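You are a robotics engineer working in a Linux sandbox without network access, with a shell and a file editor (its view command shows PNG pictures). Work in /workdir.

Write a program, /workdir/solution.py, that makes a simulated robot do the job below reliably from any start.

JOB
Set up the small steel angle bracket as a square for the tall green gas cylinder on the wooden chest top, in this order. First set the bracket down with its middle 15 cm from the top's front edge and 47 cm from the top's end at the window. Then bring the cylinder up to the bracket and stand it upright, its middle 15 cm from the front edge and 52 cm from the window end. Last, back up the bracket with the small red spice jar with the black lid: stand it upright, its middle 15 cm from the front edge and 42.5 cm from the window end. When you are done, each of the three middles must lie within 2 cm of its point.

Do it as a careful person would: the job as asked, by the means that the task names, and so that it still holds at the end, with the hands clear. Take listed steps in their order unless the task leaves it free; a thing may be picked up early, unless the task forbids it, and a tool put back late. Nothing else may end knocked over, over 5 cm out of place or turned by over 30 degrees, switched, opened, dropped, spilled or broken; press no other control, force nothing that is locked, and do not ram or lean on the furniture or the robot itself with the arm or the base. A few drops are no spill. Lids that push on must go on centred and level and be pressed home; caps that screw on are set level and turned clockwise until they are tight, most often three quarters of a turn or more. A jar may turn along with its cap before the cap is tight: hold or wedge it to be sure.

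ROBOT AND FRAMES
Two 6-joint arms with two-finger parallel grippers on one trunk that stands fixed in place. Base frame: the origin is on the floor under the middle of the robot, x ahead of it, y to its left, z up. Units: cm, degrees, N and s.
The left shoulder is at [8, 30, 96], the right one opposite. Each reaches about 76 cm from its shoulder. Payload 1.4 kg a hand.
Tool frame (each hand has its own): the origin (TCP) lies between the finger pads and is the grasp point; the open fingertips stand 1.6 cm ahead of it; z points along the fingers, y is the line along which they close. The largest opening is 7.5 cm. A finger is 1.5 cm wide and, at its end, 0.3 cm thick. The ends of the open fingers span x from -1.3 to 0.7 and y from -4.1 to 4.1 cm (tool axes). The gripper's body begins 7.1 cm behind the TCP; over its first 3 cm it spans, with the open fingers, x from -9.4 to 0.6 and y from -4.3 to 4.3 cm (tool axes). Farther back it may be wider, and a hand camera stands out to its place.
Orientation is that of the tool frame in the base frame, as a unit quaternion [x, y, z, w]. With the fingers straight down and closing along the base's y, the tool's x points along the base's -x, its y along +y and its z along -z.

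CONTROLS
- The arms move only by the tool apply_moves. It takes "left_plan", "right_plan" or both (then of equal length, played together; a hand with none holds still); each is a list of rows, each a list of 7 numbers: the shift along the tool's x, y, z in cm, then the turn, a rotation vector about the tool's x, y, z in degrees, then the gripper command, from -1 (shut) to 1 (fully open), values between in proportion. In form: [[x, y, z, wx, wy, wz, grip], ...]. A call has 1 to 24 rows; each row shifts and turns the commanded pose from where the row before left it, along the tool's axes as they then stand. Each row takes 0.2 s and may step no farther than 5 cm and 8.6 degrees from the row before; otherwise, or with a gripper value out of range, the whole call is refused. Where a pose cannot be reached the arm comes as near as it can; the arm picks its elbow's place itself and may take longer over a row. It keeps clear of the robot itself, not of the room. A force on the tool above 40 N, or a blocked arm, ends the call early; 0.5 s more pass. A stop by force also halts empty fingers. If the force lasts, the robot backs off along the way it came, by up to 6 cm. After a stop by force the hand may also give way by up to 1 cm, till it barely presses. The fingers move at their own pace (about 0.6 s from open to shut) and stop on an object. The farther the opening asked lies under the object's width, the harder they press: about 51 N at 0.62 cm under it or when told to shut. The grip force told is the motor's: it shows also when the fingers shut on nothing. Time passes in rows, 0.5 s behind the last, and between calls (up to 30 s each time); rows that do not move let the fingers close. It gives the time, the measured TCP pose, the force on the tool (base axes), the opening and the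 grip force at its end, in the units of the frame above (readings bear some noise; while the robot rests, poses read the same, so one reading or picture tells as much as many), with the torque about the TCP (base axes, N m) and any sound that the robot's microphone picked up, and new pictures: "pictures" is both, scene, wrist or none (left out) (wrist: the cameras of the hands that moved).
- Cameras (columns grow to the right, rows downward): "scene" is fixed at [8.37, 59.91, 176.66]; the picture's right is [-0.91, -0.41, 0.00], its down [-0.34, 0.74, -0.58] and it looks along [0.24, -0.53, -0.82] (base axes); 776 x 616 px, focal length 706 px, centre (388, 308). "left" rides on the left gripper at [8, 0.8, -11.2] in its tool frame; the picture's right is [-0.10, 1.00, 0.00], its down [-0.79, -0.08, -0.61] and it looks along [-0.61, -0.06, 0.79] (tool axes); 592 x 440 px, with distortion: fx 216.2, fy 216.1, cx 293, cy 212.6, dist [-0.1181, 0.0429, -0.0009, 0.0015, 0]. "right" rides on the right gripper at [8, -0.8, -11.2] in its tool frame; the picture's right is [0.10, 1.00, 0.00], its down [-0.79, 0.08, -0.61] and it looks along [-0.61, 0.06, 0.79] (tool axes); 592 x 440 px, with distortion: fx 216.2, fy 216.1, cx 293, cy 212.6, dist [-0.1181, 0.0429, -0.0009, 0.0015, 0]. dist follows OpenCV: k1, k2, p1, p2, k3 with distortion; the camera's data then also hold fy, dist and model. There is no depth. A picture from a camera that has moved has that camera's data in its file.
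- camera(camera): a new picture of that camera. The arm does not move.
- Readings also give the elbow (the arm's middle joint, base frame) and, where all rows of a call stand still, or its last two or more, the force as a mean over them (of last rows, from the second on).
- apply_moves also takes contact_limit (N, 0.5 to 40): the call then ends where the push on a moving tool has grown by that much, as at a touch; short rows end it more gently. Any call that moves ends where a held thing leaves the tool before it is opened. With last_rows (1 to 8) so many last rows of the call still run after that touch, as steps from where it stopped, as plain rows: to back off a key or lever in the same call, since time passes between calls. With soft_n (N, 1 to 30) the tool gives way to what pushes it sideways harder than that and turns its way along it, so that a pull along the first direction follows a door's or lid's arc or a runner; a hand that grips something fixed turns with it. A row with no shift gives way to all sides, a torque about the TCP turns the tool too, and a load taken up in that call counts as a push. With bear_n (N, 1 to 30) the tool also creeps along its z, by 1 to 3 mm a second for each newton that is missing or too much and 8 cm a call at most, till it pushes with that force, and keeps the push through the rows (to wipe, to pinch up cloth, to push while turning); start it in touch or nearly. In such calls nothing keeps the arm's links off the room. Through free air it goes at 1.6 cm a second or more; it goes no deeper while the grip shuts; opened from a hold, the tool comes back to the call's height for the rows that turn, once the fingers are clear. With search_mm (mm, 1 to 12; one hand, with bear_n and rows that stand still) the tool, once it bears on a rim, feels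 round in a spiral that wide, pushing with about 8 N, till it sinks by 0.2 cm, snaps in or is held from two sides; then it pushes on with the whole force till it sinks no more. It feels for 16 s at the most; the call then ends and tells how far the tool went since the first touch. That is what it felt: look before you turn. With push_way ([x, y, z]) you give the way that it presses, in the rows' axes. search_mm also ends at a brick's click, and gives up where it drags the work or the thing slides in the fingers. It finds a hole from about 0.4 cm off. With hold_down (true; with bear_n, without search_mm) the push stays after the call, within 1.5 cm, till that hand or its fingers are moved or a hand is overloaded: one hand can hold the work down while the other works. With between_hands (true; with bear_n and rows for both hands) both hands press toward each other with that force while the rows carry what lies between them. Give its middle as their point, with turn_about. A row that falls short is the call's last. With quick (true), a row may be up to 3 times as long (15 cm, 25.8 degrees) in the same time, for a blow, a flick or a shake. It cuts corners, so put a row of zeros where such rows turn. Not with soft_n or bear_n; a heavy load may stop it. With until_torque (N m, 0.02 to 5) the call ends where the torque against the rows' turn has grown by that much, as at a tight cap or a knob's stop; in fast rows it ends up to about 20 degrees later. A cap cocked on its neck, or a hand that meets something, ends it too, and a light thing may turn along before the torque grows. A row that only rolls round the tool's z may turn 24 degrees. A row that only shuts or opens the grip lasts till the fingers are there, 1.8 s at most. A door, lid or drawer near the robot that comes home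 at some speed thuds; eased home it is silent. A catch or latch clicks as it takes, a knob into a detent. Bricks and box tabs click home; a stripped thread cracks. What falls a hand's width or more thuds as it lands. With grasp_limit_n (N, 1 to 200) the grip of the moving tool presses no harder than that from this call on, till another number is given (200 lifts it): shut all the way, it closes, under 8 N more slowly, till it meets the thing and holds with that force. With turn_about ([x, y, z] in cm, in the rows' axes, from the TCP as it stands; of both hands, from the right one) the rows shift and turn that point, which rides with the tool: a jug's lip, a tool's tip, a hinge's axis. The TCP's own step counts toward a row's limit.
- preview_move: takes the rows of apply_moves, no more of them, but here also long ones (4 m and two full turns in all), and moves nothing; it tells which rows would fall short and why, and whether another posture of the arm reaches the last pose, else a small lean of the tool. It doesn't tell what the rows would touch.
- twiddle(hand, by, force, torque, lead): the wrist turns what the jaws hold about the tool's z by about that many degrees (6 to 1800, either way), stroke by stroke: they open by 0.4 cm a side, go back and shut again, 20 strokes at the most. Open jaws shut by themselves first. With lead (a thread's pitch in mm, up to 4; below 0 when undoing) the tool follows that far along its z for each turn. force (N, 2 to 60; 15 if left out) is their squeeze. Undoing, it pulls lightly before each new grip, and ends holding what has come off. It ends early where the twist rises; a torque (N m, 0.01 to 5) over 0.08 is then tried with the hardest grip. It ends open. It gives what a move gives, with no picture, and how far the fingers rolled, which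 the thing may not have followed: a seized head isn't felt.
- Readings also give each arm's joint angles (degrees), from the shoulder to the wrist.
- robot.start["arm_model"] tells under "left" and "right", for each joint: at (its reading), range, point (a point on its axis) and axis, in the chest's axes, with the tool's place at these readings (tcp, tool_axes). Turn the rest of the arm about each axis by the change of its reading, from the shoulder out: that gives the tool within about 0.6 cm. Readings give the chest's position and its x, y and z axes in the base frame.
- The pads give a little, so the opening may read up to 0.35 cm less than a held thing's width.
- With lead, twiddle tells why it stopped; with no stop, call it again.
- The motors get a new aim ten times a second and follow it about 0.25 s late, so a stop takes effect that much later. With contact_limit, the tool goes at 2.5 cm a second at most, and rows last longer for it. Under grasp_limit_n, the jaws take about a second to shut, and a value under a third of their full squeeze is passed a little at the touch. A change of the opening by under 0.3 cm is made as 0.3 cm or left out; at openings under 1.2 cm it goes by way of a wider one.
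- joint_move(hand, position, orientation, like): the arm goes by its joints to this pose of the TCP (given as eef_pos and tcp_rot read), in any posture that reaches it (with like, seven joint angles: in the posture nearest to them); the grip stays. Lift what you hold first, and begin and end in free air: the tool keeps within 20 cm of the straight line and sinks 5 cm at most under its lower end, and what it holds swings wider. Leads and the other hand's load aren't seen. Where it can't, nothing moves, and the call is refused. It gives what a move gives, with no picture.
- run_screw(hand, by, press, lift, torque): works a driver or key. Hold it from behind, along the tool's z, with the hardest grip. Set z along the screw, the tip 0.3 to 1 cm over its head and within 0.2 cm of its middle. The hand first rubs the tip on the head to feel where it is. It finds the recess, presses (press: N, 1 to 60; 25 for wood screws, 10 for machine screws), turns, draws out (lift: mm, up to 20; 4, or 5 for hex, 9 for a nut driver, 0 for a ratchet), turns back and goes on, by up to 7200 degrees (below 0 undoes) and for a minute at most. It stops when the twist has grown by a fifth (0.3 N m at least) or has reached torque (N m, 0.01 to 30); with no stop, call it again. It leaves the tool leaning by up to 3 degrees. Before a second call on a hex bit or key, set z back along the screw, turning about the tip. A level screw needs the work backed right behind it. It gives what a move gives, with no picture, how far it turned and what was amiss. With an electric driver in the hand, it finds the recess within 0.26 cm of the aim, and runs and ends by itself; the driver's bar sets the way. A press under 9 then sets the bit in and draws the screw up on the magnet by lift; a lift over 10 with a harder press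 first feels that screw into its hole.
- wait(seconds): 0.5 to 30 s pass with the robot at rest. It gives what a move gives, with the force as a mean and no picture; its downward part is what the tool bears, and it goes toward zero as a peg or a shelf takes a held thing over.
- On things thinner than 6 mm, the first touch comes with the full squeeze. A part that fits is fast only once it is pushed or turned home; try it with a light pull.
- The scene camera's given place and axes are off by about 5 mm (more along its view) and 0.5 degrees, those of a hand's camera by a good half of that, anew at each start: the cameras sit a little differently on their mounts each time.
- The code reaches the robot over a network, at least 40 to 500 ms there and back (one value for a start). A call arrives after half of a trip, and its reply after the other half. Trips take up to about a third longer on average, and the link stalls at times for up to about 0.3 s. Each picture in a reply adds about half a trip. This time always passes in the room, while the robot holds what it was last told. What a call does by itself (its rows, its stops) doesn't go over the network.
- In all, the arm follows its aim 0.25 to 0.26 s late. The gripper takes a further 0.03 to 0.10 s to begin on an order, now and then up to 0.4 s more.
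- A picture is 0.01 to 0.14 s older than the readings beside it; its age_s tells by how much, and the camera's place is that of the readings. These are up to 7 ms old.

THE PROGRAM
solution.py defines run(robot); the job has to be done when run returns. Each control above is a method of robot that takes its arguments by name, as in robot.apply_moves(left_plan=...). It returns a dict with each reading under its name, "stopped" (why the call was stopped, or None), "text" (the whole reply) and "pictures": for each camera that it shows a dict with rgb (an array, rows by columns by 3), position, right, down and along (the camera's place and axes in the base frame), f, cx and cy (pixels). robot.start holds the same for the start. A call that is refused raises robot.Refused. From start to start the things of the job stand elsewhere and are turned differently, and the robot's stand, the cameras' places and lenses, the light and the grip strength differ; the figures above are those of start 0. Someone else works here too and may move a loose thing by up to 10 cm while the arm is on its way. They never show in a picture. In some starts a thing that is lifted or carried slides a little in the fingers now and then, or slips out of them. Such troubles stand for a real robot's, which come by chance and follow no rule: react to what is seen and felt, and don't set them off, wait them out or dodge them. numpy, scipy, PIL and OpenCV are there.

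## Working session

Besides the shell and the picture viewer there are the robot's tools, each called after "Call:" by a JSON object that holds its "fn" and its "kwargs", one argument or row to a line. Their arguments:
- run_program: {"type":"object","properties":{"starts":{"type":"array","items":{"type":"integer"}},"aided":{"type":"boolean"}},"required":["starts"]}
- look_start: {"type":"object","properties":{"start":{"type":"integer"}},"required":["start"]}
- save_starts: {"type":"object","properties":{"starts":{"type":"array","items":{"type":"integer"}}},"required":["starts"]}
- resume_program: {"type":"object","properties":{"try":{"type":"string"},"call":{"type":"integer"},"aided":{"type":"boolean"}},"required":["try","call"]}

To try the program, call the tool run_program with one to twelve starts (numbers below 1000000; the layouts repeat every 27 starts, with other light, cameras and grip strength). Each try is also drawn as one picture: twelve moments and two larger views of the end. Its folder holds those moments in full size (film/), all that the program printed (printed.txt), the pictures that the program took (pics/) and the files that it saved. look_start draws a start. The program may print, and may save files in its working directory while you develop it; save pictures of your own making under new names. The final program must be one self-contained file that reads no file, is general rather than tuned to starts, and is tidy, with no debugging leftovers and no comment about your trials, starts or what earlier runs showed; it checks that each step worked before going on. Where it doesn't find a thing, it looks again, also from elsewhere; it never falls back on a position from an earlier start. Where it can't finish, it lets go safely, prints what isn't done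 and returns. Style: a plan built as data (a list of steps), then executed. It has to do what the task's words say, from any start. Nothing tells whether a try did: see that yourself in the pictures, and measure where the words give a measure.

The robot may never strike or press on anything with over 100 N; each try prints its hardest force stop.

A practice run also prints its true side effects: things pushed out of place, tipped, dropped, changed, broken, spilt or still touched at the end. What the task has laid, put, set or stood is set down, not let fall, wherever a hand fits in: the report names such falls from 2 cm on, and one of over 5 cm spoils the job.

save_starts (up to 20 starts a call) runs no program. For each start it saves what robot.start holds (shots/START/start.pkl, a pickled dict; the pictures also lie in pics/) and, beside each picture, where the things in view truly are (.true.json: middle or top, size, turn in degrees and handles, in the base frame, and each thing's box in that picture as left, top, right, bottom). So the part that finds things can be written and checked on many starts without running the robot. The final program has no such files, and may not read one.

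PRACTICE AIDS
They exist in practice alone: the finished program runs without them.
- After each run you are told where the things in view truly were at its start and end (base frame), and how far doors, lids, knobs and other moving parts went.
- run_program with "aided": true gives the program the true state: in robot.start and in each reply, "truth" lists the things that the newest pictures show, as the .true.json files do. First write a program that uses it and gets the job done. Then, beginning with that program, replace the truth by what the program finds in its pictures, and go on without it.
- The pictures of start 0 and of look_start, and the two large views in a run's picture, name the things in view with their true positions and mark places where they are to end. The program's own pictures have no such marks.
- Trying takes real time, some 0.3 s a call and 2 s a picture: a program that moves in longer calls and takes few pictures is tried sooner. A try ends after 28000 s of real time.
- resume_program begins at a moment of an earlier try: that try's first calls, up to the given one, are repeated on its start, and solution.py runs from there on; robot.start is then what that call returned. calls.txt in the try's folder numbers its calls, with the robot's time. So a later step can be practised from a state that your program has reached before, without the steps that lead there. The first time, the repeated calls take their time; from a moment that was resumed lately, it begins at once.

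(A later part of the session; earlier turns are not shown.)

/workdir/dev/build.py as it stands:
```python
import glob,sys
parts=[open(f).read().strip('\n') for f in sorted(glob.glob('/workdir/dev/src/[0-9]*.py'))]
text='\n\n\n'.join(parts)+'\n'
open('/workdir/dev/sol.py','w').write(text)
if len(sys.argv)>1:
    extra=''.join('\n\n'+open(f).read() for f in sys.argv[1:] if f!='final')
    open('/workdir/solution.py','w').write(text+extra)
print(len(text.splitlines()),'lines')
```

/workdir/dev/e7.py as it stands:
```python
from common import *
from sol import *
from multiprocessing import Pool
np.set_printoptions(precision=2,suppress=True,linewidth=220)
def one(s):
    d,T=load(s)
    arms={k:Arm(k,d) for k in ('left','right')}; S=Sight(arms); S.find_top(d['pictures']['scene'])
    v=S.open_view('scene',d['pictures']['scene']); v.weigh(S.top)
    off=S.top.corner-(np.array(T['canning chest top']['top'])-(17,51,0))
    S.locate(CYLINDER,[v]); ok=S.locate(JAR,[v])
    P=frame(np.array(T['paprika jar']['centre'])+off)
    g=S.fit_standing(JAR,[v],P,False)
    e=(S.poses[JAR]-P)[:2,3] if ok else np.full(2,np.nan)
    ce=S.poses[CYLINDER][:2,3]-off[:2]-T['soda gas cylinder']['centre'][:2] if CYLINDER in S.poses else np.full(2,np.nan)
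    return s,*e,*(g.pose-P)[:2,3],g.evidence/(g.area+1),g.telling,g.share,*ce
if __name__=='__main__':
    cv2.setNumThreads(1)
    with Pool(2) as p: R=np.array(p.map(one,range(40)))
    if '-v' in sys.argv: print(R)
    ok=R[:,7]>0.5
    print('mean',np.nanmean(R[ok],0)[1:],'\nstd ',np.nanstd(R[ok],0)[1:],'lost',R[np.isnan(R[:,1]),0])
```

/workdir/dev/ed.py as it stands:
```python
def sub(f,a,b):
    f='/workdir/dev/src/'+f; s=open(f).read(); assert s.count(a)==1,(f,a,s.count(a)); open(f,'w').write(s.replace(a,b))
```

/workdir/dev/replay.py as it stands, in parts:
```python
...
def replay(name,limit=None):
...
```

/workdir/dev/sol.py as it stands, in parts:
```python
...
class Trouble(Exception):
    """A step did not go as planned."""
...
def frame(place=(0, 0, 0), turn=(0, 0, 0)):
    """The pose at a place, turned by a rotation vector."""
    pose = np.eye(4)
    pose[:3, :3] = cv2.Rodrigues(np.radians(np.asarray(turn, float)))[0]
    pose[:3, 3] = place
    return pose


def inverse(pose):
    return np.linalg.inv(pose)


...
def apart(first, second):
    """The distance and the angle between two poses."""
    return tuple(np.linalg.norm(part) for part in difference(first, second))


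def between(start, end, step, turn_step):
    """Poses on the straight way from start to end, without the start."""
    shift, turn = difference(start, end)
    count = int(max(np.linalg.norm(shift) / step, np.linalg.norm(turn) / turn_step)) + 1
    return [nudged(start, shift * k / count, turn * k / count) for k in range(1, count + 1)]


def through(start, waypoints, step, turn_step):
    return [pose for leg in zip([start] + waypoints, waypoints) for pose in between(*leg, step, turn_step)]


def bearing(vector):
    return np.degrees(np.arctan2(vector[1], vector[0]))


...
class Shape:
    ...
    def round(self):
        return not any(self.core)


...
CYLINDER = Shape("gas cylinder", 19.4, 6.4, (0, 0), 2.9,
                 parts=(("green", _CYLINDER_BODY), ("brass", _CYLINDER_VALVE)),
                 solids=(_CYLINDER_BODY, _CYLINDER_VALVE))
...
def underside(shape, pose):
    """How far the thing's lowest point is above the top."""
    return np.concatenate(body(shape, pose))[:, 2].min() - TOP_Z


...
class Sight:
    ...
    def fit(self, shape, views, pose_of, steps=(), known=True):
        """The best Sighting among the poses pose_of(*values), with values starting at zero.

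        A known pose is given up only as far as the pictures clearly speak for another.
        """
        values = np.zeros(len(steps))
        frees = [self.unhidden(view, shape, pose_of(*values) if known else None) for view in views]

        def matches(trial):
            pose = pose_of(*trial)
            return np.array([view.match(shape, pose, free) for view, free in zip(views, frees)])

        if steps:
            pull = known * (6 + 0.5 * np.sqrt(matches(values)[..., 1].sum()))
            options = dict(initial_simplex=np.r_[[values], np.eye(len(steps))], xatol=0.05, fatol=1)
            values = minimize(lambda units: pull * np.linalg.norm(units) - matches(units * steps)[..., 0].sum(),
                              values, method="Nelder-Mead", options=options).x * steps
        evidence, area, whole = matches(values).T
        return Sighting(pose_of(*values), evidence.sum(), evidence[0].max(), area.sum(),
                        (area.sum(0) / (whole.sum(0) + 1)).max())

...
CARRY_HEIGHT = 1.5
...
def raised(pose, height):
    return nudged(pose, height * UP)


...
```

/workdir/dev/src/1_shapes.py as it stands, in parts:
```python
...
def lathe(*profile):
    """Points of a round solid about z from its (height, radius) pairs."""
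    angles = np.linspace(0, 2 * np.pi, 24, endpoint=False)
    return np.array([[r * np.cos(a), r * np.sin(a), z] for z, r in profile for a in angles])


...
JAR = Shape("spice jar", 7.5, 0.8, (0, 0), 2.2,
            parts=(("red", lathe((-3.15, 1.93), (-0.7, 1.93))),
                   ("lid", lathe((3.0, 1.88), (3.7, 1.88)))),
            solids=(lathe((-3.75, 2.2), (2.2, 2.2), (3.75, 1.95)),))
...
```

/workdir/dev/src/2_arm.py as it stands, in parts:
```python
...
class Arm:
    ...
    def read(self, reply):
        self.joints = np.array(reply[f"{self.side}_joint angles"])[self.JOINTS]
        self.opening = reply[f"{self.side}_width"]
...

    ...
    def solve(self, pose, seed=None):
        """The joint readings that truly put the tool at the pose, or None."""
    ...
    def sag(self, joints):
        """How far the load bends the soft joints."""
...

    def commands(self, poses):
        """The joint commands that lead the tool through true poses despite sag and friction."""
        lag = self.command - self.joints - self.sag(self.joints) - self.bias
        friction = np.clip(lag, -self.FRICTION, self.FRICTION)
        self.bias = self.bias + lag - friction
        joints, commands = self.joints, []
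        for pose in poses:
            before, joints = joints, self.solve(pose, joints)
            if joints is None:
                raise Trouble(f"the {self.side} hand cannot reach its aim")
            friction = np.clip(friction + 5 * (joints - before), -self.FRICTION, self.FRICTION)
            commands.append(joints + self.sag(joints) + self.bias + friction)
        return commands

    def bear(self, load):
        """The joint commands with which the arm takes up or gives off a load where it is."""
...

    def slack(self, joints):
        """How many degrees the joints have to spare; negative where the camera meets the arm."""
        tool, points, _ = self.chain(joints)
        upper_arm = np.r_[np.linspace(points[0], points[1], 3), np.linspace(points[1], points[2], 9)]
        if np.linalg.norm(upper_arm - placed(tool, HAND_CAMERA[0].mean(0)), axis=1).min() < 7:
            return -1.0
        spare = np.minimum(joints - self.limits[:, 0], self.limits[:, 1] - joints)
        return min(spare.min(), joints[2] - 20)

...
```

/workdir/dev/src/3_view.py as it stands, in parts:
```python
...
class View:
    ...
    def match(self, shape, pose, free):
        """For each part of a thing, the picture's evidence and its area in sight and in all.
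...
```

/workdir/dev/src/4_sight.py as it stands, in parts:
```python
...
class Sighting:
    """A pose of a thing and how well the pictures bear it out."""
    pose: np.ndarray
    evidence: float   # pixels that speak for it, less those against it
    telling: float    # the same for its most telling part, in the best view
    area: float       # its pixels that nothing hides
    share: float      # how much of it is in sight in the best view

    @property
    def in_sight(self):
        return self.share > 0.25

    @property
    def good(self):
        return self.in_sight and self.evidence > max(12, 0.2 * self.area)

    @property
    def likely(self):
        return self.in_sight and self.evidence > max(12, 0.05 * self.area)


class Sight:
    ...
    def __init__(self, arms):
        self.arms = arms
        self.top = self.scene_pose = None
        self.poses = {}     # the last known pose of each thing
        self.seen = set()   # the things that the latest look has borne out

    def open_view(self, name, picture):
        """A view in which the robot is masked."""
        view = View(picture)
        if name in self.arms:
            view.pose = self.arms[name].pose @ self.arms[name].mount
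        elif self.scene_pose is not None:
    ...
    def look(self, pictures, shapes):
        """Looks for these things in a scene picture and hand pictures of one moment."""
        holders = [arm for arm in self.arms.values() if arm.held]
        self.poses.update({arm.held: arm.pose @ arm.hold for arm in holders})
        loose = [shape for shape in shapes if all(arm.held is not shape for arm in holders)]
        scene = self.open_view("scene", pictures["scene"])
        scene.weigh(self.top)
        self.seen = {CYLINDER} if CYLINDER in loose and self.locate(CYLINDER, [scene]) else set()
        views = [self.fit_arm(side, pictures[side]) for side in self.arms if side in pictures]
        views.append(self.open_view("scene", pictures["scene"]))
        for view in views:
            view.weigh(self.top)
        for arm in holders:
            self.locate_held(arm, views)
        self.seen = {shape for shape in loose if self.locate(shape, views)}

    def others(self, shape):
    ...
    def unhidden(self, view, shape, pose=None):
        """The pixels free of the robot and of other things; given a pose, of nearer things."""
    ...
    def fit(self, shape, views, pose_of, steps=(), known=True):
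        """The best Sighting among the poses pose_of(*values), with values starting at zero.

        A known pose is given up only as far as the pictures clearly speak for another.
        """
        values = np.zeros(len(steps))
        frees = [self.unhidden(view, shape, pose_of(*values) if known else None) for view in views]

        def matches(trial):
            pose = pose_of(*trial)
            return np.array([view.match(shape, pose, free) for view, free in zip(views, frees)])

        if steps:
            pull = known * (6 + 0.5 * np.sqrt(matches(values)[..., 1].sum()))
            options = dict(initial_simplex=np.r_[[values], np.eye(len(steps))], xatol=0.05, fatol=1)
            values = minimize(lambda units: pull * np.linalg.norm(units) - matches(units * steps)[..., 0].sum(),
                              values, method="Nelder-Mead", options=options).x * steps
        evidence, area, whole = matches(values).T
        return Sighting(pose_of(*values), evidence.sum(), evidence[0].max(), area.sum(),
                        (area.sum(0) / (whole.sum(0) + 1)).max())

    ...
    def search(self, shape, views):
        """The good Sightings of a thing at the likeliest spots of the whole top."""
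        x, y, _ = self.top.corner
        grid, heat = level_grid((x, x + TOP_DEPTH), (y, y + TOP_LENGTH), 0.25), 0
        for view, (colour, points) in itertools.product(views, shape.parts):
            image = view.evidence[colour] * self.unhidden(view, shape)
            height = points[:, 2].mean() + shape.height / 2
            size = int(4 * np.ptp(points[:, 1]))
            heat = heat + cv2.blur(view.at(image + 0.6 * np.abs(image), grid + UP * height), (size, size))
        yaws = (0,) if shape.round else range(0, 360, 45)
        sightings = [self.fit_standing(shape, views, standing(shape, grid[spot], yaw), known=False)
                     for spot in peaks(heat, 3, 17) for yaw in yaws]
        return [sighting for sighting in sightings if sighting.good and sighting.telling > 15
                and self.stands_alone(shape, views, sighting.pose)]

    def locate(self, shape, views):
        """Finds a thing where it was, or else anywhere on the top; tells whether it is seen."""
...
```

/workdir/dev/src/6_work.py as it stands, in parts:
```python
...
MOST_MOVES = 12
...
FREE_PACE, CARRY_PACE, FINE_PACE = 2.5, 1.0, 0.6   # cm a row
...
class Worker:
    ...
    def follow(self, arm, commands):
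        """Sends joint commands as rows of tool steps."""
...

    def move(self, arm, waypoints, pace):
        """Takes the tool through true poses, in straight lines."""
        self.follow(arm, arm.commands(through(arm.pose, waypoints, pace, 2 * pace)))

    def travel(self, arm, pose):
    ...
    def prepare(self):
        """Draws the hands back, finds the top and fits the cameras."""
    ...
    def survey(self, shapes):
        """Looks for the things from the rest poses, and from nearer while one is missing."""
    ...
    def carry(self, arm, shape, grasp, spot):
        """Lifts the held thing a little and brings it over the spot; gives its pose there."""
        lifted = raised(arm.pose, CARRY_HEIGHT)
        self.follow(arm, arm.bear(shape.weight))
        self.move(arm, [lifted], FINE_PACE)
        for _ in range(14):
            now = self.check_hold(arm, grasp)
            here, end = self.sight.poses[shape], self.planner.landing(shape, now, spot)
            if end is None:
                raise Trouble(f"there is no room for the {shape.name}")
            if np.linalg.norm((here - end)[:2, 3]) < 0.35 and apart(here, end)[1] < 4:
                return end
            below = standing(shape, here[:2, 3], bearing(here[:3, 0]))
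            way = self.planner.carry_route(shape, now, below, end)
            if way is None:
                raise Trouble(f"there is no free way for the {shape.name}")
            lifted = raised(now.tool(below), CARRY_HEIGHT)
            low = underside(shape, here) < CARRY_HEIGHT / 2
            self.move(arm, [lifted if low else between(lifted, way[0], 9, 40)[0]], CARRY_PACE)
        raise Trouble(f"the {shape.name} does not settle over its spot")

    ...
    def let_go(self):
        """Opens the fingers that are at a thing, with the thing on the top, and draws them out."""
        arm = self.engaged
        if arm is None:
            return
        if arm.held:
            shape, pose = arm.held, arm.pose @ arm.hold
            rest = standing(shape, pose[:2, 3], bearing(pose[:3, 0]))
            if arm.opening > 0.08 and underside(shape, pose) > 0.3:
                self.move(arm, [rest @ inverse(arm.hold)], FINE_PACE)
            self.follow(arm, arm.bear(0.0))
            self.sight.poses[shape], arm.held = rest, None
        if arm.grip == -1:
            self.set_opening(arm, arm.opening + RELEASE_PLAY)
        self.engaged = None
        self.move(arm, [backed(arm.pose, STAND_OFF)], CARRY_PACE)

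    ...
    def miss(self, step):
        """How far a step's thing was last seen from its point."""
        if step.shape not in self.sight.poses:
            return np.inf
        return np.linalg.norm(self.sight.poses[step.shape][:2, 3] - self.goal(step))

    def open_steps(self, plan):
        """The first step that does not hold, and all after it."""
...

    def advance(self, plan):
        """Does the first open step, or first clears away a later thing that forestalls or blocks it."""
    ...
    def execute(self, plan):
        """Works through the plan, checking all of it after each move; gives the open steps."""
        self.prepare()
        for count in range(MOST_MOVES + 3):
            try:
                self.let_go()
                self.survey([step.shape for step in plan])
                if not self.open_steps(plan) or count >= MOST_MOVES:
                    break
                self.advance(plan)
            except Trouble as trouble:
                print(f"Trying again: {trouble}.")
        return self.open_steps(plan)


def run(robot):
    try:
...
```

```bash
cd /workdir/dev; export OMP_NUM_THREADS=1 OPENBLAS_NUM_THREADS=1; python - <<'E'
from ed import sub
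sub('1_shapes.py','''            parts=(("red", lathe((-3.15, 1.93), (-0.7, 1.93))),
                   ("lid", lathe((3.0, 1.88), (3.7, 1.88)))),''','''            parts=(("lid", lathe((3.0, 1.88), (3.7, 1.88))),
                   ("red", lathe((-3.15, 1.93), (-0.7, 1.93)))),''')
sub('4_sight.py','''    telling: float    # the same for its most telling part, in the best view
    area: float       # its pixels that nothing hides
''','''    area: float       # its pixels that nothing hides
    telling: float    # evidence by area for its most telling part, in the best view
''')
sub('4_sight.py','''        return Sighting(pose_of(*values), evidence.sum(), evidence[0].max(), area.sum(),
''','''        return Sighting(pose_of(*values), evidence.sum(), area.sum(), (evidence[0] / (area[0] + 20)).max(),
''')
sub('4_sight.py','sighting.telling > 15','sighting.telling > 0.45')
E
python build.py;R="011_start3 011_start5 011_start8 011_start11"; python replay.py $R; python t5.py | tail -40 | grep -E "jar LOST|brac LOST|brac  ?-?[1-9]|jar  ?-?[1-9]|knob [ -]"; python e7.py -v | cut -c1-80
```

```text
1230 lines
011_start3 gas cylinder:0.29/0.093 spice jar:0.23/0.156 angle bracket:0.33/0.162

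011_start5 gas cylinder:0.08/0.041 spice jar:0.33/0.196 angle bracket:0.20/0.083
#100 cyli [-0.03  0.06  0.00] jar?[-0.04  0.20  0.05] brac [ 0.13  0.04  0.00] y   1
011_start8 gas cylinder:0.29/0.096 spice jar:0.19/0.110 angle bracket:0.33/0.135
# 29 cyli [-0.09  0.04  0.00] jar?[-0.16 -0.01  0.05] brac [-0.04  0.10  0.00] y  -2
011_start11 gas cylinder:0.28/0.208 spice jar:31.86/13.192 angle bracket:0.40/0.244
# 41 cyli [-0.14  0.15  0.00] jar [20.58 -24.32  0.05] brac*[-0.20  0.35  0.02] y   2 lean 0.1/0
# 46 cyli [-0.14  0.15  0.00] jar [20.58 -24.32  0.05] brac [-0.10  0.08  0.00] y   0
# 49 cyli [-0.06  0.13  0.00] jar?[20.58 -24.32  0.05] brac [-0.04  0.06  0.00] y   1
# 51 cyli [-0.15  0.17  0.00] jar [20.58 -24.32  0.05] brac [-0.02  0.01  0.00] y   1
# 53 cyli [-0.06  0.14  0.00] jar [20.61 -24.29  0.05] brac [-0.06 -0.15  0.00] y   2
# 57 cyli*[-0.18  0.21  0.04] lean 0.6/0 jar [20.61 -24.29  0.05] brac [-0.07 -0.18  0.00] y   1
2 [ 0.25 -0.25]  cyli -0.01, 0.15 jar -4.11,-29.47 brac LOST        knob LOST       
3 [ 0.75 -1.  ]  cyli -0.02, 0.05 jar 15.19,-27.34 brac LOST        knob -0.23,-0.13
4 [1.25 1.75]  cyli -0.13,-0.15 jar 18.79,66.17 brac  4.80,-6.11 yaw  -47 knob LOST       
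7 [ 1.75 -0.75]  cyli -0.22,-0.04 jar 20.55,-29.60 brac LOST        knob LOST       
10 [ 0.75 -1.25]  cyli -0.04, 0.00 jar  3.15,73.76 brac -0.05, 0.12 yaw   -1 knob LOST       
15 [0.   0.25]  cyli -0.01, 0.08 jar 19.65,-28.79 brac  3.84,-11.09 yaw  -95 knob LOST       
18 [-0.25  0.  ]  cyli  0.10, 0.09 jar 16.54,-31.16 brac  0.01, 0.06 yaw   -1 knob -0.04,-0.27
23 [-0.75  0.  ]  cyli  0.06,-0.04 jar -14.97,36.93 brac -0.01,-0.04 yaw    1 knob LOST       
25 [0.25 0.25]  cyli -0.04,-0.12 jar -0.02,-0.18 brac -0.07,-0.07 yaw   -0 knob  0.02,-0.41
27 [0.  0.5]  cyli -0.01, 0.02 jar 20.25,-32.58 brac LOST        knob LOST       
28 [-1.25 -0.5 ]  cyli  0.05, 0.08 jar -0.04, 0.07 brac  0.01, 0.09 yaw    0 knob -0.07,-0.02
33 [1.5 1. ]  cyli -0.06,-0.13 jar 20.21,-29.25 brac  0.04,-0.10 yaw   -1 knob LOST       
34 [0.5 0.5]  cyli -0.12, 0.13 jar 16.49,-22.88 brac -0.02,-0.02 yaw    5 knob LOST       
37 [-1.  1.]  cyli  0.09, 0.07 jar -3.29,-28.86 brac LOST        knob LOST       
38 [-0.25  1.25]  cyli -0.03, 0.05 jar -3.55,-30.91 brac  3.64,-4.72 yaw -143 knob LOST       
[[  0.    -0.02  -0.1    0.    -0.16   0.89   0.84   1.     0.02  -0.12]
 [  1.     0.02  -0.17   0.05  -0.19   0.63   0.66   1.     0.01  -0.17]
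 [  2.    -4.11 -29.47  -0.05   0.04   0.83   0.93   1.    -0.01   0.15]
 [  3.    15.19 -27.34  -0.03  -0.02   0.78   0.89   1.    -0.02   0.05]
 [  4.    18.79  66.17  -0.07  -0.2    0.7    0.84   1.    -0.13  -0.15]
 [  5.    -0.12  -0.01  -0.1   -0.07   0.52   0.8    1.    -0.14   0.08]
 [  6.     0.05  -0.01   0.05  -0.05   0.95   0.57   0.6    0.05   0.15]
 [  7.    20.55 -29.6    0.     0.     0.     0.     0.    -0.22  -0.04]
 [  8.    -0.06  -0.09  -0.04  -0.11   0.81   0.94   1.    -0.    -0.05]
 [  9.    -0.14   0.08  -0.12   0.02   0.84   0.72   1.      nan    nan]
 [ 10.     3.15  73.76   0.     0.     0.     0.     0.    -0.04   0.  ]
 [ 11.    -0.11   0.06  -0.09   0.01   0.91   0.88   1.    -0.09   0.02]
 [ 12.    -0.03  -0.07  -0.02  -0.08   0.86   0.91   1.     0.01  -0.  ]
 [ 13.    -0.07  -0.16  -0.04  -0.2    0.54   0.78   1.    -0.01  -0.06]
 [ 14.    -0.09   0.08  -0.05   0.04   0.88   0.8    1.      nan    nan]
 [ 15.    19.65 -28.79   0.     0.     0.89   0.9    1.    -0.01   0.08]
 [ 16.    -0.1   -0.01  -0.08  -0.05   0.88   0.78   1.    -0.08  -0.03]
 [ 17.    -0.08   0.12  -0.06   0.08   0.62   0.8    1.    -0.18   0.04]
 [ 18.    16.54 -31.16   0.     0.     0.     0.     0.     0.1    0.09]
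 [ 19.    -0.05  -0.09  -0.03  -0.15   0.52   0.81   1.     0.     0.03]
 [ 20.    -0.08  -0.04  -0.04  -0.1    0.91   0.81   1.    -0.04  -0.07]
 [ 21.    -0.08  -0.04  -0.07  -0.08   0.92   0.85   1.    -0.05  -0.12]
 [ 22.    -0.1   -0.01  -0.08  -0.03   0.7    0.85   1.    -0.16   0.05]
 [ 23.   -14.97  36.93   0.25  -0.23   0.34   0.     0.1    0.06  -0.04]
 [ 24.    -0.14   0.12  -0.12   0.08   0.83   0.76   1.    -0.19   0.05]
 [ 25.    -0.02  -0.18  -0.01  -0.21   0.87   0.92   0.94  -0.04  -0.12]
 [ 26.    -0.03  -0.07  -0.01  -0.08   0.7    0.9    1.     0.04  -0.07]
 [ 27.    20.25 -32.58  -0.04  -0.03   0.85   0.91   0.97  -0.01   0.02]
 [ 28.    -0.04   0.07  -0.02   0.06   0.76   0.88   1.     0.05   0.08]
 [ 29.    -0.11  -0.07  -0.09  -0.13   0.6    0.79   1.    -0.09  -0.02]
 [ 30.     0.01  -0.26   0.04  -0.29   0.61   0.83   1.     0.13  -0.24]
 [ 31.    -0.03  -0.12  -0.01  -0.12   0.82   0.9    1.    -0.03  -0.04]
 [ 32.    -0.09   0.01  -0.07  -0.04   0.47   0.68   1.    -0.14   0.07]
 [ 33.    20.21 -29.25   0.11  -0.33   0.65   0.     0.21  -0.06  -0.13]
 [ 34.    16.49 -22.88   0.09   0.04   0.93   0.     0.38  -0.12   0.13]
 [ 35.    -0.06  -0.03  -0.04  -0.05   0.78   0.91   1.     0.01   0.  ]
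 [ 36.    -0.03   0.02  -0.     0.01   0.84   0.91   1.     0.08   0.16]
 [ 37.    -3.29 -28.86   0.     0.     0.     0.     0.     0.09   0.07]
 [ 38.    -3.55 -30.91  -0.01  -0.01   0.96   0.92   0.63  -0.03   0.05]
 [ 39.    -0.03  -0.13  -0.01  -0.19   0.92   0.82   1.    -0.05  -0.17]]
mean [ 1.96 -2.55 -0.04 -0.07  0.77  0.83  0.97 -0.04 -0.01] 
std  [ 6.24 16.17  0.04  0.09  0.14  0.08  0.09  0.08  0.1 ] lost []
```

```bash
cd /workdir/dev; export OMP_NUM_THREADS=1 OPENBLAS_NUM_THREADS=1; python - <<'E'
from ed import sub
sub('1_shapes.py','''            parts=(("lid", lathe((3.0, 1.88), (3.7, 1.88))),
                   ("red", lathe((-3.15, 1.93), (-0.7, 1.93)))),''','''            parts=(("red", lathe((-3.15, 1.93), (-0.7, 1.93))),
                   ("lid", lathe((3.0, 1.88), (3.7, 1.88)))),''')
sub('4_sight.py','''    area: float       # its pixels that nothing hides
    telling: float    # evidence by area for its most telling part, in the best view
''','''    telling: float    # the same for its most telling part, in the best view
    area: float       # its pixels that nothing hides
''')
sub('4_sight.py','''        return Sighting(pose_of(*values), evidence.sum(), area.sum(), (evidence[0] / (area[0] + 20)).max(),
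''','''        return Sighting(pose_of(*values), evidence.sum(), evidence[0].max(), area.sum(),
''')
sub('4_sight.py','sighting.telling > 0.45','sighting.telling > 15')
sub('4_sight.py','''            image = view.evidence[colour] * self.unhidden(view, shape)
''','''            image = view.evidence[colour] * self.unhidden(view, shape) * (view.on_top if colour == "lid" else 1)
''')
sub('4_sight.py','''        self.seen = {shape for shape in loose if self.locate(shape, views)}
''','''        self.seen = set()
        for shape in loose:
            if self.locate(shape, views):
                self.seen.add(shape)
            elif shape not in self.poses:
                break   # a part of it could be taken for one of the smaller things
''')
E
python build.py;R="011_start3 011_start5 011_start8 011_start11"; python replay.py $R; python t5.py | tail -40 | grep -E "jar LOST|brac LOST|brac  ?-?[1-9]|jar  ?-?[1-9]|knob [ -]"; python e7.py
```

```text
1235 lines
011_start3 gas cylinder:0.29/0.093 spice jar:0.23/0.156 angle bracket:0.33/0.162

011_start5 gas cylinder:0.08/0.041 spice jar:0.33/0.196 angle bracket:0.20/0.083
#100 cyli [-0.03  0.06  0.00] jar?[-0.04  0.20  0.05] brac [ 0.13  0.04  0.00] y   1
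011_start8 gas cylinder:0.29/0.096 spice jar:0.19/0.111 angle bracket:0.33/0.135
# 29 cyli [-0.09  0.04  0.00] jar?[-0.16 -0.00  0.05] brac [-0.04  0.10  0.00] y  -2
011_start11 gas cylinder:0.28/0.208 spice jar:0.46/0.277 angle bracket:0.40/0.244
# 41 cyli [-0.14  0.15  0.00] jar?[-0.21  0.39  0.05] brac*[-0.20  0.35  0.02] y   2 lean 0.1/0
3 [ 0.75 -1.  ]  cyli -0.02, 0.05 jar -0.02,-0.01 brac -0.15, 0.00 yaw   -1 knob -0.23,-0.13
7 [ 1.75 -0.75]  cyli -0.22,-0.04 jar LOST        brac LOST        knob LOST       
9 [1. 0.]  cyli LOST        jar LOST        brac LOST        knob LOST       
10 [ 0.75 -1.25]  cyli -0.04, 0.00 jar LOST        brac LOST        knob LOST       
14 [0.5  1.75]  cyli LOST        jar LOST        brac LOST        knob LOST       
15 [0.   0.25]  cyli -0.01, 0.08 jar LOST        brac LOST        knob LOST       
18 [-0.25  0.  ]  cyli  0.10, 0.09 jar LOST        brac LOST        knob LOST       
20 [0.  0.5]  cyli -0.04,-0.07 jar -0.08,-0.04 brac  0.05,-0.18 yaw   -0 knob  0.10,-0.55
23 [-0.75  0.  ]  cyli  0.06,-0.04 jar LOST        brac LOST        knob LOST       
25 [0.25 0.25]  cyli -0.04,-0.12 jar -0.02,-0.18 brac -0.07,-0.07 yaw   -0 knob  0.02,-0.41
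28 [-1.25 -0.5 ]  cyli  0.05, 0.08 jar -0.04, 0.07 brac  0.01, 0.09 yaw    0 knob -0.07,-0.02
33 [1.5 1. ]  cyli -0.06,-0.13 jar LOST        brac LOST        knob LOST       
37 [-1.  1.]  cyli  0.09, 0.07 jar LOST        brac LOST        knob LOST       
38 [-0.25  1.25]  cyli -0.03, 0.05 jar LOST        brac LOST        knob LOST       
mean [ -0.06  -0.04  -0.04  -0.07   0.77 276.83   0.97  -0.04  -0.01] 
std  [  0.04   0.09   0.04   0.09   0.14 168.44   0.09   0.08   0.1 ] lost [ 7. 10. 15. 18. 23. 33. 37. 38.]
```

```bash
cd /workdir; grep -n -B12 -A14 "blocked" runs/011_start3/trace.txt | cut -c1-260; cat runs/011_start3/printed.txt; sed -n '/#5[3-9] \|#6[0-9] /,+2p' runs/011_start11/trace.txt | cut -c1-230 | head -50
```

```text
110-#63 t104.0 move.follow l n2 p[52.12, 12.36, 103.02] F[-2.2, 1.4, -9.9] w5.7 g49.3  
111-#64 t104.8 check_hold.look l n1 p[52.12, 12.36, 103.05] F[0.6, -0.4, -8.9] w5.7 g50.2  
112-      lerr[1.05 -0.57 -2.11][2.56 4.37 1.16] hold[1.93 0.00 0.62] lean0.1 under0.82
113-      cyli* e[-0.09 0.15 0.03] @[52.1, 12.8, 99.0] jar e[-0.02 -0.22 0.05] @[54.1, -24.0, 92.2] brac e[0.06 -0.19 0.00] y4 @[52.9, -3.9, 90.0]
114-#65 t107.1 move.follow l n7 p[52.38, 6.17, 104.42] F[-1.6, 2.0, -7.0] w5.7 g50.0  
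115-#66 t107.9 check_hold.look l n1 p[52.38, 6.18, 104.43] F[-3.7, 2.3, -7.7] w5.7 g49.9  
116-      lerr[1.14 -0.45 -2.01][2.99 3.97 1.28] hold[1.93 -0.00 0.62] lean0.6 under2.23
117-      cyli* e[-0.13 0.13 0.05] @[52.5, 6.8, 100.4] jar e[-0.00 -0.22 0.05] @[54.1, -24.0, 92.2] brac e[0.13 -0.20 0.00] y-0 @[52.9, -3.9, 90.0]
118-#67 t110.2 move.follow l n7 p[52.8, 0.16, 103.75] F[-3.9, 3.1, -7.5] w5.7 g49.5  
119-#68 t111.0 check_hold.look l n1 p[52.77, 0.08, 103.77] F[-4.7, 3.8, -8.1] w5.7 g50.3  
120-      lerr[1.14 -0.38 -1.98][3.45 3.66 1.21] hold[1.93 -0.00 0.62] lean0.4 under1.53
121-      cyli* e[-0.11 0.18 0.05] @[52.9, 0.8, 99.7] jar e[-0.00 -0.22 0.05] @[54.1, -24.0, 92.2] brac e[0.15 -0.04 0.00] y3 @[52.9, -3.9, 90.0]
122:#69 t113.0 move.follow l n3 p[52.74, 0.15, 101.97] F[-1.5, 0.3, -0.5] w5.7 g50.4 stopped in row 3 (left hand): the arm was blocked; the commanded pose is now the measured one 
123-#70 t114.5 let_go.follow l n4 p[52.74, 0.15, 101.97] F[-1.2, 0.5, 0.2] w5.7 g50.3  
124-#71 t116.1 let_go.set_opening l n4 p[52.75, 0.15, 101.98] F[0.2, 0.3, 0.0] w7.29 g0.0  
125-#72 t118.5 move.follow l n9 p[46.26, 4.14, 106.58] F[3.6, -3.0, 1.2] w7.29 g0.0  
126-#73 t122.3 move.follow l n16 p[21.69, 33.12, 102.84] F[0.3, -1.0, -2.8] w7.29 g0.1  
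127-#74 t123.2 survey.look l n1 p[21.69, 33.12, 102.85] F[0.5, 0.3, -2.0] w7.29 g0.1  
128-#74 t123.2 survey.look r n1 p[21.54, -31.19, 102.52] F[-0.6, 1.4, -0.6] w3.5 g0.1  
129-      lerr[0.52 -1.22 -0.80][-0.03 4.23 0.40] rerr[0.44 -0.89 -0.14][-0.34 1.47 2.56]
130-      cyli e[-0.01 -0.04 0.00] @[52.9, 0.9, 98.2] jar e[-0.00 -0.22 0.05] @[54.1, -24.0, 92.2] brac e[0.03 0.00 0.00] y3 @[52.9, -3.9, 90.0] knob e[-0.15 -0.17 0.00]
131-#75 t126.2 approach.set_opening r n4 p[21.54, -31.18, 102.52] F[0.5, 0.4, -1.1] w6.99 g0.1  
132-#76 t129.1 move.follow r n11 p[47.33, -24.58, 100.23] F[2.0, 0.1, 1.0] w6.99 g0.0  
133-#77 t129.9 approach.look r n1 p[47.36, -24.57, 100.25] F[-2.0, -0.5, 0.0] w6.99 g0.1  
134-      rerr[0.48 -1.30 -0.60][-2.01 2.03 1.90]
135-      cyli e[0.02 -0.04 0.00] @[52.9, 0.9, 98.2] jar e[0.05 -0.17 0.05] @[54.1, -24.0, 92.2] brac e[0.14 0.08 0.00] y-31 @[52.9, -3.9, 90.0]
136-#78 t131.8 move.follow r n5 p[50.34, -24.24, 97.59] F[-4.6, -0.1, -1.4] w6.99 g0.0  
Trying again: the angle bracket is not where it was.
Trying again: the left hand was stopped: stopped in row 3 (left hand): the arm was blocked; the commanded pose is now the measured one.
Done: the bracket, the cylinder and the jar stand at their points.
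#53 t93.0 approach.look l n1 p[45.69, 26.38, 99.24] F[-3.9, -0.1, -0.9] w7.51 g0.0  
      lerr[0.26 -1.00 0.73][1.57 -2.33 0.19]
      cyli e[-0.02 0.09 0.00] @[44.8, 26.6, 98.2] jar e[-0.14 -0.18 0.05] @[42.8, -16.0, 92.2] brac e[-0.03 -0.20 0.00] y3 @[48.2, 1.0, 90.0]
#54 t95.0 grip.set_opening l n4 p[45.74, 26.41, 99.29] F[-2.6, 0.7, -0.3] w5.65 g57.3  
#55 t96.4 carry.follow l n4 p[45.83, 26.35, 99.43] F[-3.7, 0.6, -7.4] w5.65 g56.8  
#56 t97.7 move.follow l n3 p[45.74, 26.45, 100.71] F[0.5, -0.1, -8.9] w5.65 g57.4  
#57 t98.5 check_hold.look l n1 p[45.75, 26.46, 100.72] F[0.2, 0.8, -9.1] w5.65 g57.0  
      lerr[0.12 -0.91 0.49][1.78 -1.77 0.34] hold[1.72 0.00 0.64] lean0.8 under1.18
      cyli* e[-0.12 0.18 0.01] @[44.7, 26.6, 99.4] jar e[-0.14 -0.18 0.05] @[42.8, -16.0, 92.2] brac e[-0.06 -0.26 0.00] y1 @[48.2, 1.0, 90.0]
#58 t101.1 move.follow l n8 p[46.79, 19.69, 101.28] F[-3.9, 1.9, -7.5] w5.63 g55.7  
#59 t101.9 check_hold.look l n1 p[46.79, 19.69, 101.29] F[-3.8, 1.4, -7.4] w5.63 g54.7  
      lerr[0.18 -0.98 0.47][1.53 -2.00 0.47] hold[1.82 0.00 0.57] lean0.4 under1.71
#60 t105.2 move.follow l n8 p[48.02, 12.54, 101.57] F[-6.8, 3.1, -9.2] w5.63 g55.3  
#61 t106.0 check_hold.look l n1 p[48.01, 12.53, 101.58] F[-4.7, 2.3, -7.4] w5.63 g55.4  
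      lerr[0.29 -1.00 0.52][1.19 -2.23 0.78] hold[1.82 0.00 0.57] lean0.6 under2.00
#62 t109.2 move.follow l n8 p[48.93, 5.55, 101.28] F[-7.2, 4.7, -8.8] w5.63 g55.4  
#63 t110.0 check_hold.look l n1 p[48.94, 5.52, 101.33] F[-4.9, 3.3, -8.6] w5.63 g55.2  
      lerr[0.18 -0.94 0.66][1.01 -2.16 1.05] hold[1.82 0.00 0.57] lean0.5 under1.88
#64 t112.5 move.follow l n4 p[49.34, 5.28, 99.74] F[0.4, 1.0, -2.8] w5.63 g55.2  
#65 t113.4 check_hold.look l n1 p[49.34, 5.27, 99.75] F[-0.6, -0.1, -1.9] w5.63 g55.3  
      lerr[0.28 -1.10 0.65][0.91 -2.41 0.92] hold[1.82 0.00 0.57] lean0.8 under0.24
#66 t115.8 let_go.follow l n4 p[49.34, 5.36, 99.59] F[0.4, -0.9, -0.7] w5.63 g54.7  
#67 t117.8 let_go.set_opening l n4 p[49.37, 5.4, 99.59] F[-0.3, 0.6, -0.7] w7.22 g0.1  
#68 t120.5 move.follow l n10 p[42.54, 9.34, 103.7] F[3.5, -2.8, 2.8] w7.22 g0.0  
#69 t123.8 move.follow l n13 p[21.58, 32.53, 101.7] F[2.3, -2.0, -1.5] w7.22 g0.0  
#70 t124.6 survey.look l n1 p[21.59, 32.52, 101.72] F[0.0, -0.4, -0.8] w7.22 g0.0  
#70 t124.6 survey.look r n1 p[21.15, -30.65, 102.4] F[1.3, 0.8, -0.3] w3.51 g0.0  
```

```bash
cd /workdir/dev; export OMP_NUM_THREADS=1 OPENBLAS_NUM_THREADS=1; cat > e9.py <<'E'
from replay import *
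np.set_printoptions(precision=2,suppress=True,linewidth=220)
for name in sys.argv[1:]:
    for i,sight,views,truth,shapes in replay(name):
        for a in sight.arms.values():
            if a.held is CYLINDER:
                tool,hold=a.pose,a.hold
                frees=[sight.unhidden(v,CYLINDER,tool@hold) for v in views]
                def ev(p): return np.array([v.match(CYLINDER,tool@frame((p[0],0,p[1]),(0,p[2],0))@hold,fr)[:,0].sum() for v,fr in zip(views,frees)])
                row=[]
                for t in (-6,-4,-2,0,2,4,6):
                    r=minimize(lambda q:-ev((q[0],q[1],t)).sum(),[0,0],method='Nelder-Mead',options=dict(initial_simplex=[[0,0],[.3,0],[0,.3]],xatol=.02,fatol=1))
                    row.append((*r.x,*(ev((*r.x,t))-ev((0,0,0)))))
                P=tool@hold
                print(name,i,'true tilt',truth[CYLINDER][1],'up in base',np.degrees(P[:2,2]),'heading',bearing(tool[:3,2]).round());print(np.array(row).T)
E
python e9.py 011_start11 011_start8
```

```text
011_start11 57 true tilt 0 up in base [ 0.54 -0.32] heading -6.0
[[   0.82    0.42    0.39    0.03   -0.24   -0.22   -0.38]
 [  -0.26   -0.16   -0.08   -0.      0.14    0.2     0.37]
 [-119.32  -83.72   -0.83    3.3   -16.96 -108.39 -207.26]
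 [  -2.51    8.27   -7.15   -2.47  -15.46 -104.9  -207.66]]
011_start11 59 true tilt 2 up in base [0.97 0.11] heading -15.0
[[   0.83    0.48    0.09    0.04   -0.24   -0.52   -0.85]
 [  -0.24   -0.1    -0.02    0.      0.11    0.27    0.42]
 [ -39.16  -30.91  -63.15    8.73  -21.85  -70.93 -129.22]
 [   0.98   17.13   26.99   -6.92  -12.59  -42.23 -110.24]]
011_start11 61 true tilt 3 up in base [0.04 0.03] heading -22.0
[[   0.67    0.44    0.32    0.     -0.28   -0.23   -0.51]
 [  -0.45   -0.15   -0.21   -0.02    0.1     0.23    0.41]
 [  22.21  -18.53   18.75    3.    -30.57  -74.68 -143.22]
 [  21.01   23.42   -8.88   -2.61   -5.82  -62.52  -85.04]]
011_start11 63 true tilt 2 up in base [-0.08 -0.41] heading -30.0
[[   0.67    0.4     0.31    0.02   -0.34   -0.27   -0.95]
 [  -0.45   -0.2    -0.17   -0.07    0.05    0.17    0.33]
 [ -20.31  -14.16   31.66   19.68  -23.24  -73.79 -133.68]
 [  13.59   27.02   -6.52    3.69   17.79  -42.19   10.23]]
011_start11 65 true tilt 3 up in base [-0.33  0.01] heading -31.0
[[   0.82    0.55    0.24   -0.     -0.32   -0.28   -0.59]
 [  -0.25   -0.24   -0.16   -0.06    0.07    0.17    0.31]
 [  20.83   34.7    18.1     8.25  -33.65  -66.6  -133.37]
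 [  -5.72   -9.96    0.13   -6.65   -3.92  -43.74  -43.45]]
011_start8 57 true tilt 0 up in base [-0.23  0.17] heading -17.0
[[   1.04    0.73    0.41    0.22    0.1     0.     -0.28]
 [  -0.2    -0.13   -0.05    0.03    0.06    0.06    0.24]
 [-116.86  -52.42   -4.12   40.27   26.32  -94.58 -121.4 ]
 [-347.34 -244.27 -124.      3.32  -54.08 -183.21 -449.31]]
011_start8 59 true tilt 1 up in base [-0.83  0.09] heading -24.0
[[   0.86    0.47    0.12    0.09    0.03   -0.23   -0.13]
 [  -0.21   -0.1     0.04    0.04    0.01    0.09    0.2 ]
 [-148.7  -126.22 -144.36   12.75  -41.55 -113.46 -359.77]
 [-425.81 -283.96  -75.53   -0.3   -64.35 -304.27 -426.63]]
011_start8 61 true tilt 0 up in base [-0.02 -0.2 ] heading -31.0
[[   0.8     0.49    0.15    0.06   -0.04   -0.04   -0.28]
 [  -0.18   -0.15   -0.03    0.03    0.01    0.03    0.11]
 [-160.43 -105.38  -77.84    5.97   -6.85 -168.9  -249.13]
 [-381.79 -272.95 -115.71   -1.71  -51.73 -142.39 -369.74]]
011_start8 63 true tilt 0 up in base [ 0.   -0.18] heading -31.0
[[   0.75    0.42    0.05    0.     -0.04   -0.07   -0.32]
 [  -0.19   -0.12   -0.      0.     -0.03   -0.03    0.08]
 [-207.46 -138.75 -122.1     0.     16.89  -61.42  -82.74]
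 [-362.09 -245.65  -68.58    0.    -26.55  -95.21 -312.16]]
```

```bash
cd /workdir/dev; export OMP_NUM_THREADS=1 OPENBLAS_NUM_THREADS=1; python - <<'E'
from ed import sub
s=open('src/2_arm.py').read()
a=s.index('    def commands(self, poses):'); b=s.index('    def slack(self, joints):')
s=s[:a]+'''    def commands(self, poses, load):
        """The joint commands that lead the tool through true poses despite sag and friction.

        A greater load is taken up before the move, a lesser one is given off after it.
        """
        lag = self.command - self.joints - self.sag(self.joints) - self.bias
        friction = np.clip(lag, -self.FRICTION, self.FRICTION)
        self.bias = self.bias + lag - friction
        change = np.linspace(self.load, load, 5)[1:]
        stages = [(pose, max(load, self.load)) for pose in poses]
        if load > self.load:
            stages[:0] = [(self.pose, part) for part in change]
        elif load < self.load:
            stages += [(poses[-1], part) for part in change]
        joints, commands = self.joints, []
        for pose, part in stages:
            before, joints = joints, self.solve(pose, joints)
            if joints is None:
                raise Trouble(f"the {self.side} hand cannot reach its aim")
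            if part != self.load:
                self.load, self.bias = part, 0.4 * self.bias
            friction = np.clip(friction + 5 * (joints - before), -self.FRICTION, self.FRICTION)
            commands.append(joints + self.sag(joints) + self.bias + friction)
        return commands

'''+s[b:]
open('src/2_arm.py','w').write(s)
sub('6_work.py','''    def move(self, arm, waypoints, pace):
        """Takes the tool through true poses, in straight lines."""
        self.follow(arm, arm.commands(through(arm.pose, waypoints, pace, 2 * pace)))
''','''    def move(self, arm, waypoints, pace, load=0.0):
        """Takes the tool through true poses in straight lines; it bears the load at the end."""
        self.follow(arm, arm.commands(through(arm.pose, waypoints, pace, 2 * pace), load))
''')
sub('6_work.py','''        lifted = raised(arm.pose, CARRY_HEIGHT)
        self.follow(arm, arm.bear(shape.weight))
        self.move(arm, [lifted], FINE_PACE)
''','''        self.move(arm, [raised(arm.pose, CARRY_HEIGHT)], FINE_PACE, shape.weight)
''')
sub('6_work.py','''< 0.35 and apart(here, end)[1] < 4:''','''< 0.5 and apart(here, end)[1] < 5:''')
sub('6_work.py','''between(lifted, way[0], 9, 40)[0]], CARRY_PACE)''','''between(lifted, way[0], 9, 40)[0]], CARRY_PACE, shape.weight)''')
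sub('6_work.py','''            if arm.opening > 0.08 and underside(shape, pose) > 0.3:
                self.move(arm, [rest @ inverse(arm.hold)], FINE_PACE)
            self.follow(arm, arm.bear(0.0))
''','''            if arm.load or underside(shape, pose) > 0.3:
                self.move(arm, [rest @ inverse(arm.hold)], FINE_PACE)
''')
sub('6_work.py','''        self.prepare()
        for count in range(MOST_MOVES + 3):
            try:
                self.let_go()
                self.survey([step.shape for step in plan])
                if not self.open_steps(plan) or count >= MOST_MOVES:
                    break
                self.advance(plan)
            except Trouble as trouble:
                print(f"Trying again: {trouble}.")
        return self.open_steps(plan)
''','''        self.prepare()
        undone = plan
        for count in range(MOST_MOVES + 3):
            try:
                self.let_go()
                self.survey([step.shape for step in plan])
                undone = self.open_steps(plan)
                if not undone or count >= MOST_MOVES:
                    break
                self.advance(plan)
            except (Trouble, ValueError) as trouble:
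                print(f"Trying again: {trouble}.")
        return undone
''')
sub('6_work.py','''        if step.shape not in self.sight.poses:
            return np.inf
''','')
E
python build.py devlog.py
```

```text
1238 lines
```

```bash
cd /workdir/dev; export OMP_NUM_THREADS=1 OPENBLAS_NUM_THREADS=1; python - <<'E'
from ed import sub
sub('6_work.py','''            if arm.load or underside(shape, pose) > 0.3:
                self.move(arm, [rest @ inverse(arm.hold)], FINE_PACE)
            self.sight.poses[shape], arm.held = rest, None
''','''            if arm.opening > 0.08 and (arm.load or underside(shape, pose) > 0.3):
                self.move(arm, [rest @ inverse(arm.hold)], FINE_PACE)
            self.sight.poses[shape], arm.held, arm.load = rest, None, 0.0
''')
E
python build.py devlog.py; python -m pyflakes sol.py 2>/dev/null; df -h /workdir | tail -1
```

```text
1238 lines
/dev/vda        252G  3.1G   79G   4% /
```

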